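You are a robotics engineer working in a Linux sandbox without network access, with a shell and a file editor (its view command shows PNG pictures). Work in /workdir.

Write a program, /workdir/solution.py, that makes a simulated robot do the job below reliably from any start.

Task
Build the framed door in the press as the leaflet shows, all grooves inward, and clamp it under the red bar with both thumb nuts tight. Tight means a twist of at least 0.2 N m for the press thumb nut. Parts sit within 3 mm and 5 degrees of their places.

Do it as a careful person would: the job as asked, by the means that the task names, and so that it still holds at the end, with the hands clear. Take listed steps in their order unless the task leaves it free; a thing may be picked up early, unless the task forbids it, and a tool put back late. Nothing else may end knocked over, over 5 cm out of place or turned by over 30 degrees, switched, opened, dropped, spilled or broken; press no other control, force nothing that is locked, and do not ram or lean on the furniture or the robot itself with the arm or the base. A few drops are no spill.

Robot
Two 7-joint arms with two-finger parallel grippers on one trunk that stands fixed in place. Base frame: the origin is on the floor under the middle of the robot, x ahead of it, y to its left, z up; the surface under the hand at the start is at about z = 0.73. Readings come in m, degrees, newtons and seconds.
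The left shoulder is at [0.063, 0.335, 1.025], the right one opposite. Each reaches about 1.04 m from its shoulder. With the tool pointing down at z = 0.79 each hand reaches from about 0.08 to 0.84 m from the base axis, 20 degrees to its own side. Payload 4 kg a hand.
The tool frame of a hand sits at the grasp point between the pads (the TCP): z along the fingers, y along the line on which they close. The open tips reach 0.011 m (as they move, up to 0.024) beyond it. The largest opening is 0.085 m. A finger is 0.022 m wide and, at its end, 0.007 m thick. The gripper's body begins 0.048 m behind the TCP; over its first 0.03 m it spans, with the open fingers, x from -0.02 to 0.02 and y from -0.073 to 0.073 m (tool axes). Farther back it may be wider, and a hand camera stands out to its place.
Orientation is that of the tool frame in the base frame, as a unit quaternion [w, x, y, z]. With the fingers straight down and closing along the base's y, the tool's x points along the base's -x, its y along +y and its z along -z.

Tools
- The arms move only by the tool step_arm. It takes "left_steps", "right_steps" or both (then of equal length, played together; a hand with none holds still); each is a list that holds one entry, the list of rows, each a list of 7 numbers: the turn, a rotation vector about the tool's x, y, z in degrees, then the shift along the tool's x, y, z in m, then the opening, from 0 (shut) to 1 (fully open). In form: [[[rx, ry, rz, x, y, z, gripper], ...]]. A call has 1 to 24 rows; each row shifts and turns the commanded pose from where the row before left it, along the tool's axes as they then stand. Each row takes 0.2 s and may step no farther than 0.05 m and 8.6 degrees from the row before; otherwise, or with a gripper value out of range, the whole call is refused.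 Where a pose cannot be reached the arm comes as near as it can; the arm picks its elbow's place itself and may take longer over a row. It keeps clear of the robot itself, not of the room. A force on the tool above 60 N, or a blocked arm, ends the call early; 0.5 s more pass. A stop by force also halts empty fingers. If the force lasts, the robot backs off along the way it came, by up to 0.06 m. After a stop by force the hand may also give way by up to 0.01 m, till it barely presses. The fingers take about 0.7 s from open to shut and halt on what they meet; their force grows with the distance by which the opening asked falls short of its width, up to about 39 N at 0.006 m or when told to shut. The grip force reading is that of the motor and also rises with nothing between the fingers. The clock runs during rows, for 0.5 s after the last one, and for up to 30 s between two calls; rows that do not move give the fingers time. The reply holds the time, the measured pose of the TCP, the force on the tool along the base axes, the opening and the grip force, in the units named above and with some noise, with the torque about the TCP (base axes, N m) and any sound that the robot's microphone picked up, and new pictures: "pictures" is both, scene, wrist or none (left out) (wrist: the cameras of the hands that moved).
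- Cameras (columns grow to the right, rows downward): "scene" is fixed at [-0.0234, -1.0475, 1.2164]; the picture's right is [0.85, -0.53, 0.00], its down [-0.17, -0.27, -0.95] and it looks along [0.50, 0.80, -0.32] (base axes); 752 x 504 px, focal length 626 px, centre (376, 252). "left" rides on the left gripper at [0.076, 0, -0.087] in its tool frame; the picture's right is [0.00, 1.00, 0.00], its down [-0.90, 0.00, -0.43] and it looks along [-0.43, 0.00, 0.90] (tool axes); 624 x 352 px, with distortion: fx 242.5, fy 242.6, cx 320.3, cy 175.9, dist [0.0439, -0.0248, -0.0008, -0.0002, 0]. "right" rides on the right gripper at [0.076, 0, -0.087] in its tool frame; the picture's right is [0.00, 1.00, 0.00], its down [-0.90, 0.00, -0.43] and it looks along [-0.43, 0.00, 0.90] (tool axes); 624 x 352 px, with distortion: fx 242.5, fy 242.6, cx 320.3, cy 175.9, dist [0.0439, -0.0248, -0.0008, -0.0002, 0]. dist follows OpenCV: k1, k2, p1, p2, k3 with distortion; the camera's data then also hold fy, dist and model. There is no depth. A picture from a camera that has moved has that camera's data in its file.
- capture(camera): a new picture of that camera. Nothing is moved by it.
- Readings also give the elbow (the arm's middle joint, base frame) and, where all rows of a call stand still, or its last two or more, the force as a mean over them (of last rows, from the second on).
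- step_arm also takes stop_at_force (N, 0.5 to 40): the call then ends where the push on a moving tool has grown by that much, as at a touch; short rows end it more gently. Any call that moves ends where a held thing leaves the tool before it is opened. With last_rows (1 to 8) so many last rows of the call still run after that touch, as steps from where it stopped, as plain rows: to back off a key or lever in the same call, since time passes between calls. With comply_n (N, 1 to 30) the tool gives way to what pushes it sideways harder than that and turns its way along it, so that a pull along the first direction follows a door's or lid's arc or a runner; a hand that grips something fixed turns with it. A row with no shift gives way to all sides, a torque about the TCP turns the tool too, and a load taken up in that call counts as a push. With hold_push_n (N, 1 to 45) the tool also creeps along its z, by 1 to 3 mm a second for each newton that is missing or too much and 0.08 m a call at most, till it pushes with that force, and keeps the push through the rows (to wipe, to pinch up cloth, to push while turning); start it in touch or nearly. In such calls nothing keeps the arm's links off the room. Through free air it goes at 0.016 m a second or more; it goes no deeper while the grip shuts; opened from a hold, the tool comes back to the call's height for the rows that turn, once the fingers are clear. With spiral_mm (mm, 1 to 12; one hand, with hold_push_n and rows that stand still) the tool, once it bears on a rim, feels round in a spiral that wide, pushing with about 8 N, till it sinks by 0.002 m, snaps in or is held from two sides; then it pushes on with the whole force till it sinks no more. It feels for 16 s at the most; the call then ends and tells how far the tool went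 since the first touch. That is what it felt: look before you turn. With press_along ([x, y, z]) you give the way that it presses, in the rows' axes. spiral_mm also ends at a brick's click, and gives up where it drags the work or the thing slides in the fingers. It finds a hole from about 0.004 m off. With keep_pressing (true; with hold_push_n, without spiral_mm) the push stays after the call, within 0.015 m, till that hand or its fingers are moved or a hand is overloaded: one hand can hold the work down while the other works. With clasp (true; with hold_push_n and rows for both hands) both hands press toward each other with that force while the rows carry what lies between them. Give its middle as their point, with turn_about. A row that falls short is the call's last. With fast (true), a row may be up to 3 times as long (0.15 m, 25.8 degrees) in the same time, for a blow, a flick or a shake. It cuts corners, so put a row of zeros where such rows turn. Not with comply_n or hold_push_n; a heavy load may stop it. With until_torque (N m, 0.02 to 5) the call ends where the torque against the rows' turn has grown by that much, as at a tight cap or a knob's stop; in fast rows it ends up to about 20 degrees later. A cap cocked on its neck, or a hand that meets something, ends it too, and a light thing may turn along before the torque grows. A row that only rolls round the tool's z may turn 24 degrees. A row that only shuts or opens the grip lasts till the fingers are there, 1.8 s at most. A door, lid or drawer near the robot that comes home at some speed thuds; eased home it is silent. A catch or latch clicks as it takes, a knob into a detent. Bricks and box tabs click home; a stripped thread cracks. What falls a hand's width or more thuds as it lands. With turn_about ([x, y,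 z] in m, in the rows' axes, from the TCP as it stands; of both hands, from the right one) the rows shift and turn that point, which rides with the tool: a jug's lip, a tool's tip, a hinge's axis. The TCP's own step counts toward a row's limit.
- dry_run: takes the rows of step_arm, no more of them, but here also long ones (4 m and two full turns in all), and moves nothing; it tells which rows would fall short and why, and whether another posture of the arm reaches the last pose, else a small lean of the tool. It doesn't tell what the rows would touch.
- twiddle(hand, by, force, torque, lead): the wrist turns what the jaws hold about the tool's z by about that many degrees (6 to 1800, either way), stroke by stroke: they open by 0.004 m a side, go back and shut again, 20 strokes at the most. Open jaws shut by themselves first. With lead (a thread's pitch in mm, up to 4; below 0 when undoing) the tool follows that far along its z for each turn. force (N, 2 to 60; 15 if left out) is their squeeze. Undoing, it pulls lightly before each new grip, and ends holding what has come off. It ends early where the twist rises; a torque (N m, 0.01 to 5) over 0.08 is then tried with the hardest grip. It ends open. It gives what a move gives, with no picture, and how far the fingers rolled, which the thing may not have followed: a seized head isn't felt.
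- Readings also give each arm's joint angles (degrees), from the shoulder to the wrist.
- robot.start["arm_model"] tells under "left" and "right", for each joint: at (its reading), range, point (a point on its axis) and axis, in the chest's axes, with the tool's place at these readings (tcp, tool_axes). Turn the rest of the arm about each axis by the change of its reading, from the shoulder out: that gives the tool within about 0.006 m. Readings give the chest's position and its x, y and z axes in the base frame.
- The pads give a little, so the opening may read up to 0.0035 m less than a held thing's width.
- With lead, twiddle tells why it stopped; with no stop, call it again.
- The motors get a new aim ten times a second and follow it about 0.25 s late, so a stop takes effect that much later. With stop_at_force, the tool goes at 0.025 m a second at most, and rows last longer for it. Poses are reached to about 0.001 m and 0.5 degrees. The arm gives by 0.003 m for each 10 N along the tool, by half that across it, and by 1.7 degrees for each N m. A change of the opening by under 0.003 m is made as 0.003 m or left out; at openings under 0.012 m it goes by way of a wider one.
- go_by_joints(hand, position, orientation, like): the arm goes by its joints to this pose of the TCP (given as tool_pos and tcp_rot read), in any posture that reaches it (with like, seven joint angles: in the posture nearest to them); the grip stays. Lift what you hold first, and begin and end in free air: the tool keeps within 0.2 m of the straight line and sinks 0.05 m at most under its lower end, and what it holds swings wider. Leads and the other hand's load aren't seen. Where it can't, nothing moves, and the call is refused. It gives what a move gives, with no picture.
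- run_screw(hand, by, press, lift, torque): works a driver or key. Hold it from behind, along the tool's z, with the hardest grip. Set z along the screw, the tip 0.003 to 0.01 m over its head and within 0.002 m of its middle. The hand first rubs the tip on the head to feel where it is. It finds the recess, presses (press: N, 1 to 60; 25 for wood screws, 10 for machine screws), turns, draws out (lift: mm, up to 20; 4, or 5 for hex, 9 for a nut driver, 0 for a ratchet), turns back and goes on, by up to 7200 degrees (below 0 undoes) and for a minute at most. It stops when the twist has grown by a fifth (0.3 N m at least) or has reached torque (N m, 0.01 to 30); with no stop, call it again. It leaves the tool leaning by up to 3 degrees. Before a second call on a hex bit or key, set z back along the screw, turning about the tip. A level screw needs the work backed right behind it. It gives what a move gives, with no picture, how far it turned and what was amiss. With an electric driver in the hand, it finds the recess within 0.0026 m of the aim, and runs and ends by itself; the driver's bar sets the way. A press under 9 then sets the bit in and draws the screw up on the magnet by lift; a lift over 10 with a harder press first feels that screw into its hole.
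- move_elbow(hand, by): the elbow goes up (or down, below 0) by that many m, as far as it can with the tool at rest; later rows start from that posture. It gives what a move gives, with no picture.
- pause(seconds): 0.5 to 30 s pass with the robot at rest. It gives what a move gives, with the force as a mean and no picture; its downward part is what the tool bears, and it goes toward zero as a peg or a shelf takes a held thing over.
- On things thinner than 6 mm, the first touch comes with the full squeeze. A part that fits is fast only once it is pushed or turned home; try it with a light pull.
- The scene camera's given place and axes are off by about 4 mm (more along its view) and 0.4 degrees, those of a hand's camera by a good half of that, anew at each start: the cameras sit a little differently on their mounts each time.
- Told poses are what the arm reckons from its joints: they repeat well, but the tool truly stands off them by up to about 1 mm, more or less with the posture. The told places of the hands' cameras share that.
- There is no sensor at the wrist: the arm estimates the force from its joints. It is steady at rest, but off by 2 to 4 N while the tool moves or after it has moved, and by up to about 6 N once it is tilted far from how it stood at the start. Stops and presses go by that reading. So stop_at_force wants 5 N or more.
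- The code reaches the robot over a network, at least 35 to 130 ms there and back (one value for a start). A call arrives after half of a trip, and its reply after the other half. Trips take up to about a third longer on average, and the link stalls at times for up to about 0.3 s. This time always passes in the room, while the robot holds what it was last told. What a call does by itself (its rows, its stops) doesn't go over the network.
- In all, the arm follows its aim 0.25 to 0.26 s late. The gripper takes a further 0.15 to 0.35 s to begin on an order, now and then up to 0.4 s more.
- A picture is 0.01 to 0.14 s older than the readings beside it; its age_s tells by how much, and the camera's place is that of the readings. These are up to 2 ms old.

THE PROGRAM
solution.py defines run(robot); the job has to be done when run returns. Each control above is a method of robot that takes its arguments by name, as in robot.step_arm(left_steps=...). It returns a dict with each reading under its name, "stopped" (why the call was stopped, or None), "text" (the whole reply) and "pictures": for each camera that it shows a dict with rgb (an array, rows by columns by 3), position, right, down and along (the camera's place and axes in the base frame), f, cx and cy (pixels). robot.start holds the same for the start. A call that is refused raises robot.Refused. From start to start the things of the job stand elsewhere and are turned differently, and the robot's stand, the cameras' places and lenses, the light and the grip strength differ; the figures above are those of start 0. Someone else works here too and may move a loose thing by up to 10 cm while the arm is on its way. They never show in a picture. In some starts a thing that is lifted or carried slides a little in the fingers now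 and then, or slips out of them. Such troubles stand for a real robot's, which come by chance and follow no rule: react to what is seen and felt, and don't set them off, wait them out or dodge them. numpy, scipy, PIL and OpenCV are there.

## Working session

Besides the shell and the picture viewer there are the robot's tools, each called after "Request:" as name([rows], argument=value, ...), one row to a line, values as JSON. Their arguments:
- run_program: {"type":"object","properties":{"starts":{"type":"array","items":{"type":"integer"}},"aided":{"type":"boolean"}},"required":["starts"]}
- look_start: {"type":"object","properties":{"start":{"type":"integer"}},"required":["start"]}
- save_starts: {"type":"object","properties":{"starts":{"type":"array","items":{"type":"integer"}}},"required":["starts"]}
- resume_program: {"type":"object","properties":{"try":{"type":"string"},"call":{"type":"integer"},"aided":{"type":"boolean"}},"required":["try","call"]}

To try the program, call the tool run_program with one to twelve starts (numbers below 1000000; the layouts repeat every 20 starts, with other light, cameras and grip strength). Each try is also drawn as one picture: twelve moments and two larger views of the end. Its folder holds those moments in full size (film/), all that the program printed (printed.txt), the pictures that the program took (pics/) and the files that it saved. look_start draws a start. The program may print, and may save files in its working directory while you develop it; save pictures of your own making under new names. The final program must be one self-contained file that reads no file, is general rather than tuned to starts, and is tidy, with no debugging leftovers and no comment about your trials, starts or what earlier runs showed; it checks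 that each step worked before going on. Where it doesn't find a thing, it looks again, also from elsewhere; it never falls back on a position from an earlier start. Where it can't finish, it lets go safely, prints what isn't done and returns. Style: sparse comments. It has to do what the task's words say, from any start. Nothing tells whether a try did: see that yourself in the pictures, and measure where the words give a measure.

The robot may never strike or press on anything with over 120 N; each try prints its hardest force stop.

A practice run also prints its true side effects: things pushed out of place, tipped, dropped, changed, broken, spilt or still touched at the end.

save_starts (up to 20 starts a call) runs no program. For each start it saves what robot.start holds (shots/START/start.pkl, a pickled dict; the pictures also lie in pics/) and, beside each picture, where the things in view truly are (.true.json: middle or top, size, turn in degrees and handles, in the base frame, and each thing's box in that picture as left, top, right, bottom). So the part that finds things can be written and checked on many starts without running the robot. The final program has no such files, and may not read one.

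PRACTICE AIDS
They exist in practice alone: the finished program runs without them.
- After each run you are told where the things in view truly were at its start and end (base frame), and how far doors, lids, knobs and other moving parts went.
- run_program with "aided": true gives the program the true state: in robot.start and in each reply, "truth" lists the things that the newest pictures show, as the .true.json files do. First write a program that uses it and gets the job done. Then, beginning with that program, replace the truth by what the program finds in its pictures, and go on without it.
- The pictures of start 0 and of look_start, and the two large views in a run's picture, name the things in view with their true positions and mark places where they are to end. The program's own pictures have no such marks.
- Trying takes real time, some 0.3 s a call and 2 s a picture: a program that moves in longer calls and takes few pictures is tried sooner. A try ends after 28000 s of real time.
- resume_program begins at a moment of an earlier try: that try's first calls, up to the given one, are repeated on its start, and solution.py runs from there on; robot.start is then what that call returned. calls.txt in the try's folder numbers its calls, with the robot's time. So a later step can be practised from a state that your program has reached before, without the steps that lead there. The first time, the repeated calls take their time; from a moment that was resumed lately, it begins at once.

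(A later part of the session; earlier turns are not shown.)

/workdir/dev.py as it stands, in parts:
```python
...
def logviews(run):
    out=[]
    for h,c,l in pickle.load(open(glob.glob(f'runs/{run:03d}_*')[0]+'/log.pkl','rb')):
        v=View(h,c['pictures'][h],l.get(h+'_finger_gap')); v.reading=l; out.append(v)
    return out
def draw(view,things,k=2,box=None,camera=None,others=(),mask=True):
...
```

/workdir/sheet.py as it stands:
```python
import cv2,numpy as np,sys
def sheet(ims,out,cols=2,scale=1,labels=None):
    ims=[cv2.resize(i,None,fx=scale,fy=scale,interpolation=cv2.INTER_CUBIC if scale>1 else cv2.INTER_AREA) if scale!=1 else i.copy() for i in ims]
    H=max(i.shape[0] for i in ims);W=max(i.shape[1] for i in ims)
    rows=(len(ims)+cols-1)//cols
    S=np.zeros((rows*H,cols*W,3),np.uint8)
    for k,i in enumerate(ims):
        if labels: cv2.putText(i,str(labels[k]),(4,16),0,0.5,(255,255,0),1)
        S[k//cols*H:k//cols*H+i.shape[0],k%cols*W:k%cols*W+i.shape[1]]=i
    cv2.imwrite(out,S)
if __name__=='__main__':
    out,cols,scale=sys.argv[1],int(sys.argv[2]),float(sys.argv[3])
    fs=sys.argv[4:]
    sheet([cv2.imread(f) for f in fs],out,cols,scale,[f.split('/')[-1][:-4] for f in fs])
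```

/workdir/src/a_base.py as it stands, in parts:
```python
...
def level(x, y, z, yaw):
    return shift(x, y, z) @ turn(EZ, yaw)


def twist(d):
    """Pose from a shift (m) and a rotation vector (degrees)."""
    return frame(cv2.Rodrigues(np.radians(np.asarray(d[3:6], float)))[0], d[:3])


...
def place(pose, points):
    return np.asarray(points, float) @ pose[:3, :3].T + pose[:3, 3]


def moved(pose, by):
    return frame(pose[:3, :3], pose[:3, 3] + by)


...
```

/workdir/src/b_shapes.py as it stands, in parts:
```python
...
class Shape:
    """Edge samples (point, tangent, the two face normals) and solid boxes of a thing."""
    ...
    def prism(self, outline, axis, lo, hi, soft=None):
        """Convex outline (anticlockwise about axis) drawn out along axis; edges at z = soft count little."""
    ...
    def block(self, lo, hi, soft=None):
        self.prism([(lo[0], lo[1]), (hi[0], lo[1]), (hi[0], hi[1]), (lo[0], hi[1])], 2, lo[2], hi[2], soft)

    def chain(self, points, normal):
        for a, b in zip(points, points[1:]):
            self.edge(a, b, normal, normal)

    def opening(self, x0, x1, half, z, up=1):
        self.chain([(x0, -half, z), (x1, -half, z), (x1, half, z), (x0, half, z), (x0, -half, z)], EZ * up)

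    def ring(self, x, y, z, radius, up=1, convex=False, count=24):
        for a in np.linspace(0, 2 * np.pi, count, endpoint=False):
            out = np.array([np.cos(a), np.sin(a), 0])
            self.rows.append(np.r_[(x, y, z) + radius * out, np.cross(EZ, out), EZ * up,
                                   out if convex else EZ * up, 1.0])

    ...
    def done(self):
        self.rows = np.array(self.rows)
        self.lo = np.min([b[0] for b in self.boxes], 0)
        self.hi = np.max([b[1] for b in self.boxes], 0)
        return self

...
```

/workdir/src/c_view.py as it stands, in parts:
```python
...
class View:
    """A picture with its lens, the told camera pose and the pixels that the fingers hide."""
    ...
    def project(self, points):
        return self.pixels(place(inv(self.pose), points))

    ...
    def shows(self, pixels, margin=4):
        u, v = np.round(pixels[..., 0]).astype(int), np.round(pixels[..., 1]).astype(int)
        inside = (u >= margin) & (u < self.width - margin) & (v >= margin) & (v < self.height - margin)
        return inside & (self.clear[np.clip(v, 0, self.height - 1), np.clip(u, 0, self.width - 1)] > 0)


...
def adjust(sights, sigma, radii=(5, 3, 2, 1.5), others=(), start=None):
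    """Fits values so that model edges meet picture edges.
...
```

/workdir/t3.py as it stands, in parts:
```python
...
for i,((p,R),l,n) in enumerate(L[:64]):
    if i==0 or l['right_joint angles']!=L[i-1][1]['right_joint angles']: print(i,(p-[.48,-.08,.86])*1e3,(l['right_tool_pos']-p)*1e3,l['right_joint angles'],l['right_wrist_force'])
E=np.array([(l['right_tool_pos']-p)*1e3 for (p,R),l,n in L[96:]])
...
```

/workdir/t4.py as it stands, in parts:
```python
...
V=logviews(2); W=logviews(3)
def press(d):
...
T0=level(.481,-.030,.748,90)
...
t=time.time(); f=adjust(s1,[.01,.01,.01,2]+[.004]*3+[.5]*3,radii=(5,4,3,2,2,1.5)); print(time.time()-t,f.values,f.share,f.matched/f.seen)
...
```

View /workdir/v/a.png

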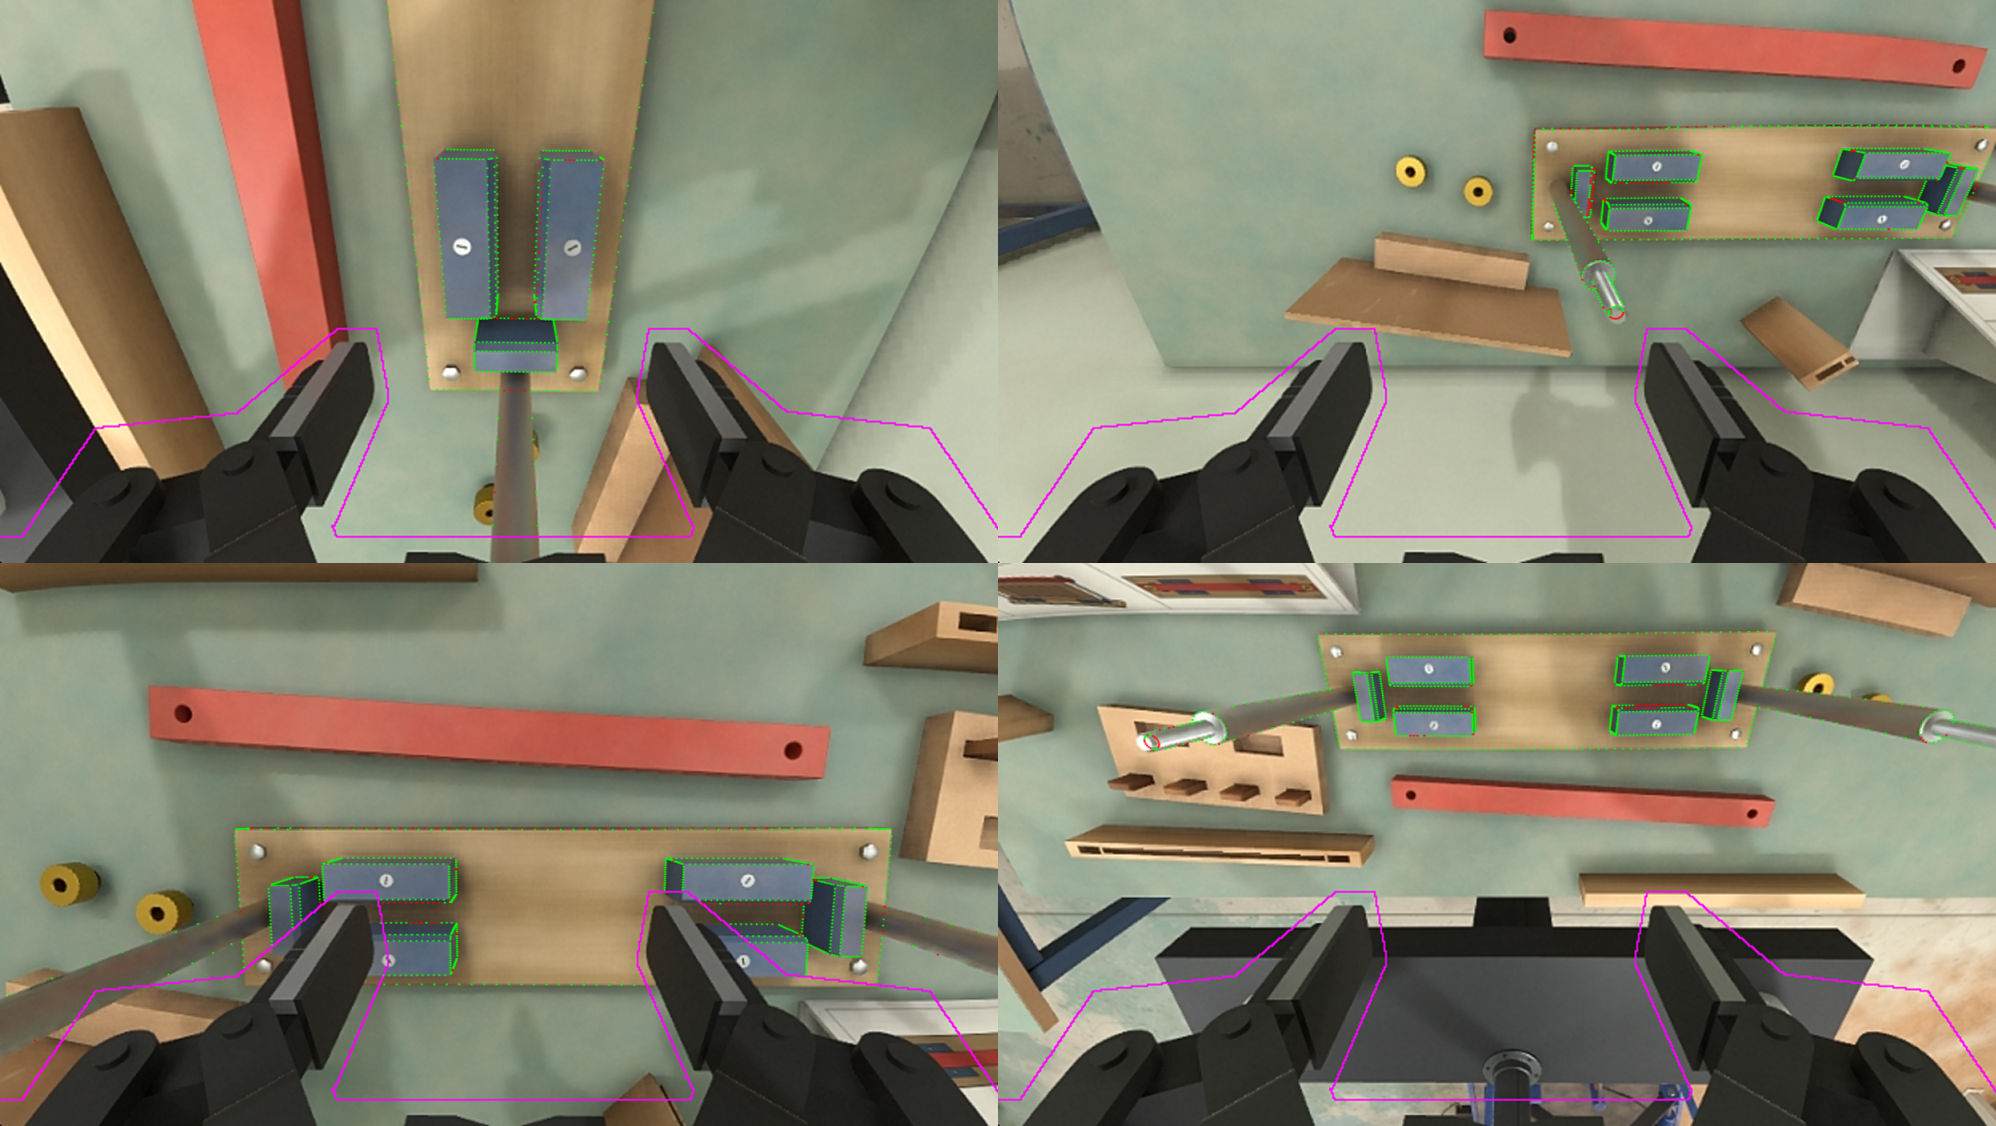

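```bash
cd /workdir; cat > t5.py <<'EOF'
exec(open('t4.py').read().split('d0=')[0])
import functools
def stile(d):
    L,w,h,m0,m1,mw,g,gw=d; s=Shape(); s.block((-L,-w,-h),(L,w,h),soft=-h)
    s.opening(m0,m1,mw,h); s.opening(-m1,-m0,mw,h); s.opening(-g,g,gw,h); return s.done()
def rail(d):
    L,w,h,m0,m1,mw,g,gw=d; s=Shape(); s.block((-L,-w,-h),(L,w,h),soft=-h)
    s.rows=[r for r in s.rows if not (r[0]>L-1e-6 and abs(r[1])<gw)]
    s.opening(m0,m1,mw,h); s.chain([(L,-gw,h),(g,-gw,h),(g,gw,h),(L,gw,h)],EZ); return s.done()
def tenon(d):
    L,w,h,cy,cz=d; s=Shape()
    s.prism([(-w,-h),(w,-h),(w,h-cz),(w-cy,h),(cy-w,h),(-w,h-cz)],0,-L,L); s.rows=[r for r in s.rows if r[2]>-0.006]; return s.done()
def bar(d):
    L,w,h,u,r=d; s=Shape(); s.block((-L,-w,-h),(L,w,h),soft=-h); s.ring(u,0,h,r); s.ring(-u,0,h,r); return s.done()
def nut(d):
    R,h,r=d; s=Shape(); s.ring(0,0,h,R,convex=True); s.ring(0,0,h,r); s.rod(0,0,-h,h,R); return s.done()
def panel(d):
    L,w,h,cy,cz=d; s=Shape()
    s.prism([(-w,-h),(w,-h),(w,h-cz),(w-cy,h),(cy-w,h),(-w,h-cz)],0,-L,L); s.rows=[r for r in s.rows if r[2]>-0.03]; return s.done()
def holder(d):
    L,w,h=d; s=Shape(); s.block((-L,-w,-h),(L,w,h),soft=-h); return s.done()
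def measure(name,fn,d0,Ts,vs,cal,fixed=(),show=()):
    d0=np.array(d0); k=len(d0); m=len(Ts); n=len(vs)
    mk=functools.lru_cache(50)(lambda t: fn(d0+np.array(t)))
    def S(x):
        sh=mk(tuple(x[:k])); Tp=[T@twist([*x[k+4*j:k+4*j+3],0,0,x[k+4*j+3]]) for j,T in enumerate(Ts)]
        return [(v,moved(v.told@twist(cal),x[k+4*m+3*i:k+4*m+3*i+3]),sh,T) for i,v in enumerate(vs) for T in Tp]
    sg=[.001]*k
    for i in fixed: sg[i]=1e-6
    f=adjust(S,[1e-6]*k+[.003,.003,.002,2]*m+[.0003]*3*n,radii=(5,4,3,2))
    f=adjust(S,sg+[.003,.003,.002,2]*m+[.0003]*3*n,radii=(2,2,1.5,1.5,1.5),start=f.values)
    print(name,((d0+f.values[:k])*1e3).round(2),f.values[k:k+4*m],round(f.share,2))
    s=S(f.values)
    return [draw(s[i*m][0],[t[2:] for t in s[i*m:i*m+m]],camera=s[i*m][1],k=4,box='auto',mask=False)[:500,:900] for i in show]
P=press([.2,.05,.018,.065,.135,.0093,.0323,.0254,.003,.1503,.1653,.02,.0254,.003,.178,.008,.190,.004,.228]); T0=level(.481,-.030,.748,90)
ST=stile([.15,.009,.0225,.115,.138,.0043,.112,.0033]); TS=level(.330,.309,.7525,88); HO=holder([.1,.045,.009]); TH=level(.418,.296,.739,-96)
vl=V[15:]
f=adjust(lambda x:[(v,v.told@twist(x[:6]),s,T@twist([*x[6+4*j:9+4*j],0,0,x[9+4*j]])) for v in vl for j,(s,T) in enumerate([(P,T0),(ST,TS),(HO,TH)])],[.003]*3+[.5]*3+[.003,.003,.001,1]*3,radii=(6,5,4,3,2,1.5))
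print(f.values,f.share); cl=f.values[:6]; cr=np.array([0.0012,-0.0001,0.0019,-0.1437,-0.2501,0.0574])
ims=measure('stile',stile,[.15,.009,.0225,.115,.138,.0043,.112,.0033],[TS],vl,cl,(2,))
ims+=measure('rail',rail,[.0225,.009,.05,-.0105,.0125,.0043,.0145,.0033],[level(.466,.482,.78,61)],vl,cl,(2,),(7,))
ims+=measure('tenon',tenon,[.011,.004,.019,.002,.002],[level(x,y,.755,-96) for x,y in [(.402,.376),(.397,.325),(.392,.273),(.386,.221)]],vl,cl,(2,),(3,10))
vr=V[:15]+W[16:]
ims+=measure('bar',bar,[.198,.015,.011,.178,.005],[level(.377,-.073,.741,-93)],vr,cr,(2,),(13,))
ims+=measure('nut',nut,[.013,.009,.004],[level(.468,-.341,.739,0),level(.486,-.28,.739,0)],vr,cr,(1,),(13,))
ims+=measure('panel',panel,[.112,.003,.057,.001,.002],[level(.576,-.312,.793,-99)],vr,cr,(2,),(len(vr)-2,))
sheet(ims+[draw(W[-2],[],k=8,box=[255,85,360,145]),draw(W[-3],[],k=8,box=[235,190,340,252])],'v/a.png',2)
EOF
python3 t5.py
```

```text
[-0.0033  0.0018  0.0034 -0.0428  0.1506  0.0704 -0.0005 -0.0017 -0.0008 -0.0389 -0.0008 -0.0052 -0.0003  0.0072  0.0002 -0.     -0.0005  0.2277] 0.7278669043374926
stile [149.93   9.06  22.5  115.93 138.17   4.13 112.88   3.27] [-0.0007  0.0005 -0.0004 -0.3035] 0.95
rail [ 22.54   8.93  50.   -10.53  11.56   4.09  14.59   3.41] [-0.0005  0.0001 -0.0005  0.4737] 0.99
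tenon [10.89  4.01 19.    1.38  2.35] [-0.     -0.     -0.0006  0.2683  0.0009 -0.0001 -0.0007  0.4608  0.0007 -0.0004 -0.0005  0.2908  0.0005  0.0003 -0.0005  0.4141] 0.81
bar [197.59  14.73  11.   177.84   4.88] [ 0.0016 -0.0011  0.     -0.4325] 0.98
nut [12.83  9.    4.25] [-0.0005 -0.0008 -0.     -0.0001 -0.0008 -0.0016  0.0001  0.0004] 0.85
panel [111.94   2.96  57.    -0.08   0.15] [ 0.0012 -0.0006 -0.0015 -0.4552] 0.91
```

View /workdir/v/a.png

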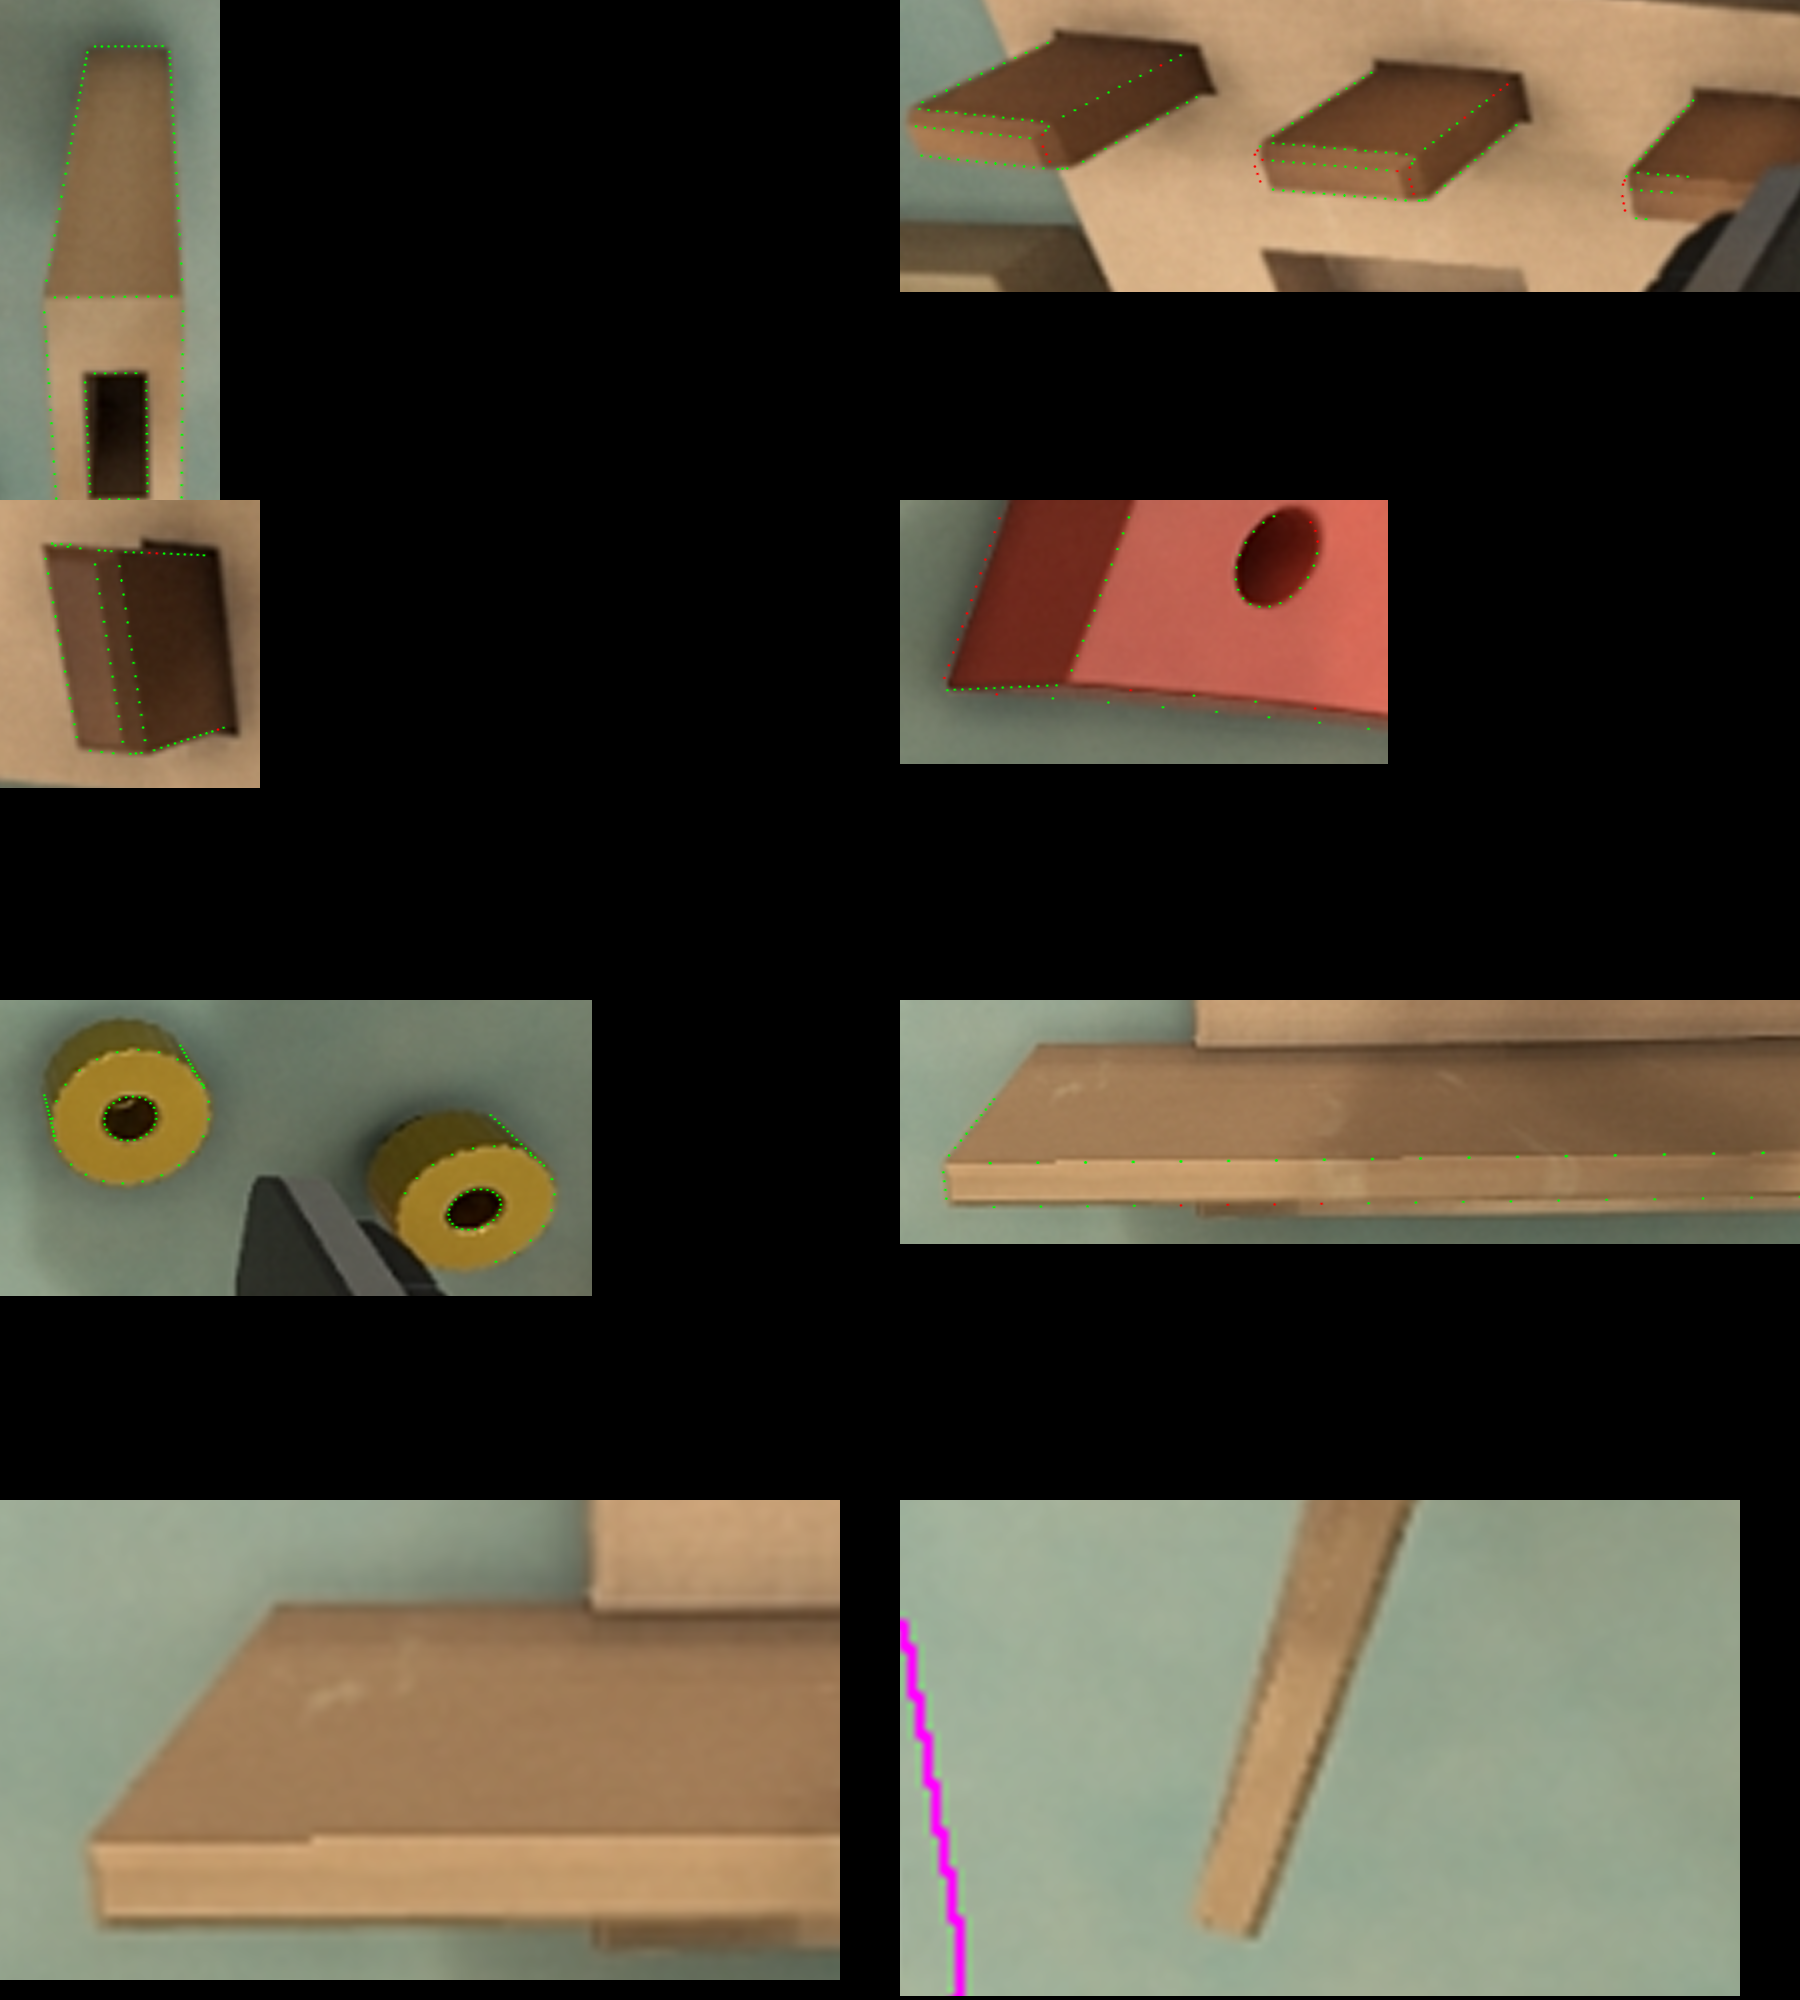

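```bash
cd /workdir
cat > t6.py <<'EOF'
exec(open('dev.py').read())
ims=[]
for i in range(20):
    s=pickle.load(open(f'shots/{i}/start.pkl','rb')); line=''
    for h in HANDS:
        v=View(h,s['pictures'][h],.085); ims.append(s['pictures'][h]['rgb'][:250,:,::-1])
        g=np.stack(np.meshgrid(np.arange(.3,.7,.01),np.arange(-.5,.4,.01),[.73]),-1).reshape(-1,3); px=v.project(g); px=np.round(px[v.shows(px)]).astype(int)
        b=np.median(v.rgb[px[:,1],px[:,0]],0); line+=f' | {b.astype(int)}'
        d={}
        for t in json.load(open(f'shots/{i}/pics/000_{h}.true.json'))['things']:
            n=t['name'].split()[-1]
            if n in('leaflet','holder'): continue
            T=level(*t['centre'],t['yaw']); z=t['size'][2]/2
            o={'stile':(0.1,.0065,z),'rail':(-.017,0,z),'tenon':(0,0,z-.002),'panel':(0,0,z-.02),'bar':(0,0,z),'nut':(.009,0,z)}[n]
            p=v.project(place(T,[o]))
            if v.shows(p)[0]:
                c=v.rgb[int(round(p[0,1])),int(round(p[0,0]))]; l=np.log((c+8)/(b+8)); d[n]=(l[0]-l[1],l[1]-l[2],l[1])
        line+=' '.join('%s%4.0f%4.0f%4.0f'%(k[:2],*(100*np.array(x))) for k,x in sorted(d.items()) if k in (('stile','rail','tenon') if h=='left' else ('panel','bar','nut')))
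    print(i,line)
sheet(ims[8:36],'v/a.png',4,0.75)
EOF
python3 t6.py
```

```text
0  | [145 140 114]ra  21  15  21 st  16   8  30 te  32  19 -26 | [135 130 104]ba  70  -1 -50 nu  22  77   6 pa  30  22 -25
1  | [149 148 128]ra  19  12  27 st  14  10  38 te  31  23 -24 | [141 142 122]ba  68   0 -36 nu  21  70   3 pa  29  19 -28
2  | [136 137 112]ra  18  12  22 st  18   9  37 te  35  21 -15 | [136 138 115]ba  72   1 -31 nu  20  78  12 pa  28  20 -17
3  | [128 128 108]ra  17   9  31 st  16  10  13 te  29  19  -7 | [156 156 130]ba  68   1 -30 nu  20  79  -3 pa   1  -8  -6
4  | [123 125 107]ra  19  11  25 st  14   8  23 te  29  18  -7 | [115 126 110]ba  77   5 -52 nu  24  89 -39
5  | [145 146 126]ra  10   6  29 st  15   9  31 te  37  23 -21 | [164 170 153]ba  70   3 -41 nu  20  61 -23 pa  27  25 -44
6  | [177 176 146]ra  17  14  17 st  10  10  25 te  33  22 -14 | [186 184 153]ba  72   4 -45 nu  16  70 -47 pa  25  20 -14
7  | [124 125 109]ra  22  14  21 st  18   6  27 te  37  24 -34 | [154 156 135]ba  72   2 -43 nu  23  73  13 pa  30  21 -35
8  | [116 122 111]ra  23  14  22 st  19   9  35 te  36  21 -42 | [126 128 114]ba  71   1 -46 nu  20  56  16 pa  23  14  -5
9  | [128 126 110]ra  19  14  17 st   5   5  24 te  28  23  -3 | [143 138 122]ba  72   5 -38 nu   9  38  -2 pa  25  19 -19
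10  | [155 148 127]ra  18  14  18 st   8   8  40 te  32  24 -19 | [155 145 124]ba  73   5 -43 nu  15  65  23
11  | [135 148 136]ra  24  17  10 st  18  11  27 te  36  22 -26 | [160 158 136]ba  70   2 -34 nu  18  67   1
12  | [123 128 111]ra  20  10  31 st  19   9  -9 te  36  21 -18 | [155 159 137]ba  73  -0 -45 nu  17  39   7 pa  31  20 -31
13  | [142 142 120]ra  22  15  18 st  19  10  35 te  35  20 -18 | [118 113  95]ba  73   2 -41 nu  18  60  17 pa  25  22 -19
14  | [122 132 119]ra  22  12  22 st  19   9  29 te  35  21 -17 | [149 159 143]ba  73   3 -42 nu  20  55   9 pa  27  24 -24
15  | [124 132 110]ra  22   8  36 st   1   1 -22 te  49  33 -68 | [139 136 110]ba  76   0 -33 nu  19  54  32 pa  24  22 -41
16  | [117 121 106]ra  24  14  25 st  20   7  29 te  36  19  -8 | [125 127 113]ba  77  -3 -43 nu  22  67   2 pa  32  16 -30
17  | [138 141 125]ra  21  11  30 st  15  10 -48 te  32  19 -13 | [136 143 130]ba  75   2 -30 nu  24  58 -24 pa  30  20 -24
18  | [139 137 122]ra  18  13  30 st  13   7  35 te  29  21  -6 | [126 123 111]ba  71   5 -32 nu  19  77 -30 pa  25  19 -24
19  | [128 125 106]ra  23  15  19 st  14   6  17 te  32  20 -14 | [141 144 127]ba  71   1 -35 nu  21  69  21
```

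View /workdir/v/a.png

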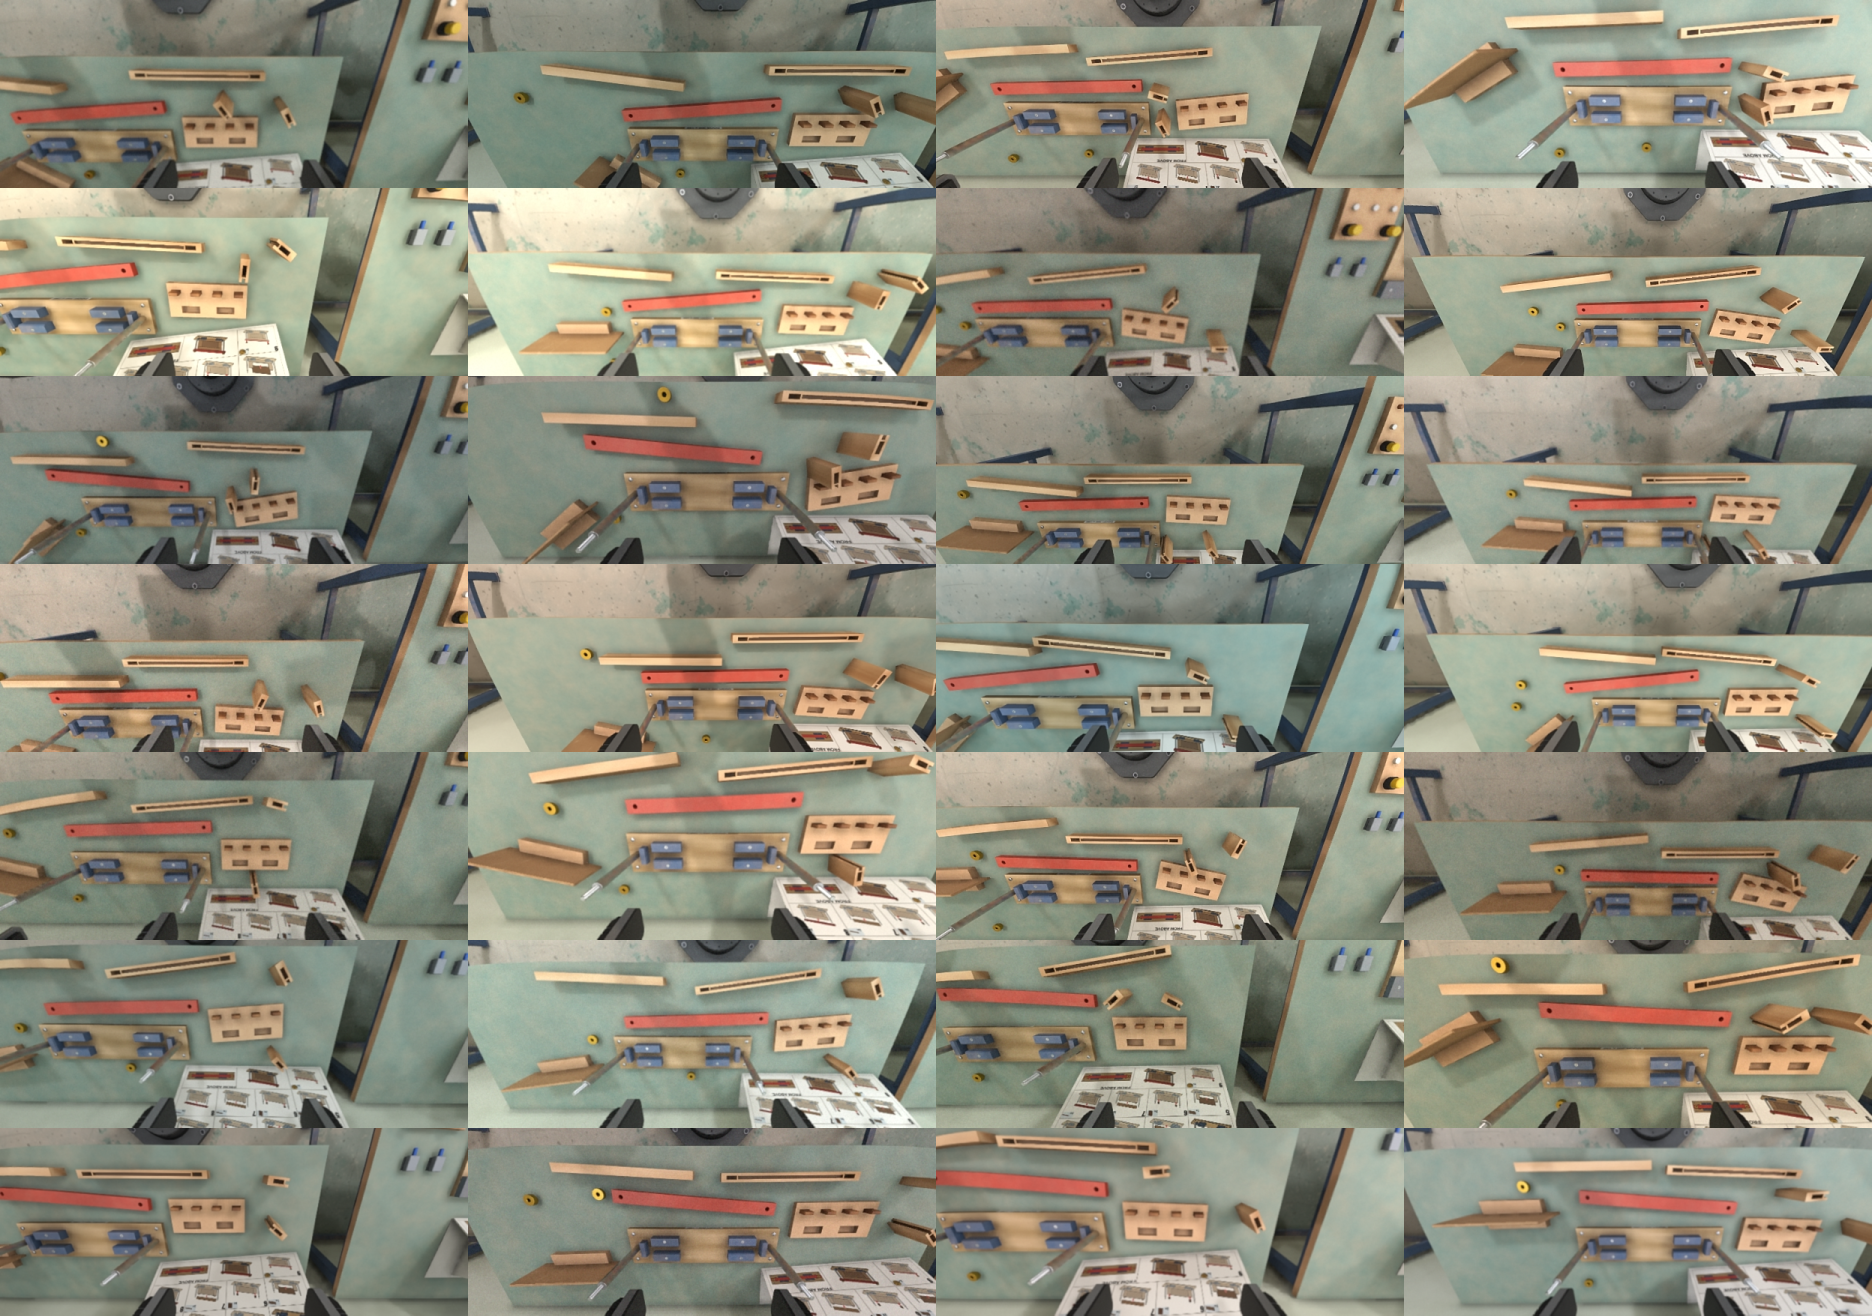

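```bash
cd /workdir; cat > t7.py <<'EOF'
exec(open('dev.py').read())
W=logviews(3); V=logviews(2)
cl=np.array([-0.0033,0.0018,0.0034,-0.0428,0.1506,0.0704]); ims=[]
def grid(v,fn,us,vs,k):
    g=fn(*np.meshgrid(us,vs)); im=cv2.remap(np.sqrt(v.rgb[...,::-1]/255)*255,v.project(g).astype(np.float32),None,cv2.INTER_CUBIC).clip(0,255).astype(np.uint8)
    for i,u in enumerate(us):
        if round(u*1e4)%k==0: im[:,i]=im[:,i]*.6+(0,100,100); cv2.putText(im,str(round(u*1e3)),(i-8,10),0,.35,(0,0,255))
    for i,u in enumerate(vs):
        if round(u*1e4)%k==0: im[i]=im[i]*.6+(0,100,100); cv2.putText(im,str(round(u*1e3)),(0,i),0,.35,(0,0,255))
    return im
for i in (12,14,15,16):
    v=W[i]; v.pose=v.told@twist(cl); c=np.array(v.reading['right_tool_pos'])
    ims.append(grid(v,lambda u,w:c+np.stack([-u,0*u,w],-1),np.arange(-.11,.11,.0005),np.arange(.24,-.04,-.0005),200))
sheet(ims,'v/a.png',4)
print([v.name for v in W[11:18]])
v=W[30]; v.pose=v.told@twist([0.0012,-0.0001,0.0019,-0.1437,-0.2501,0.0574])
cv2.imwrite('v/b.png',draw(v,[],k=2,box=[0,100,400,352],mask=False)); print(v.reading['right_tool_pos'])
EOF
python3 t7.py
```

```text
['right', 'left', 'scene', 'left', 'left', 'left', 'right']
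[0.4802, 0.1092, 1.0303]
```

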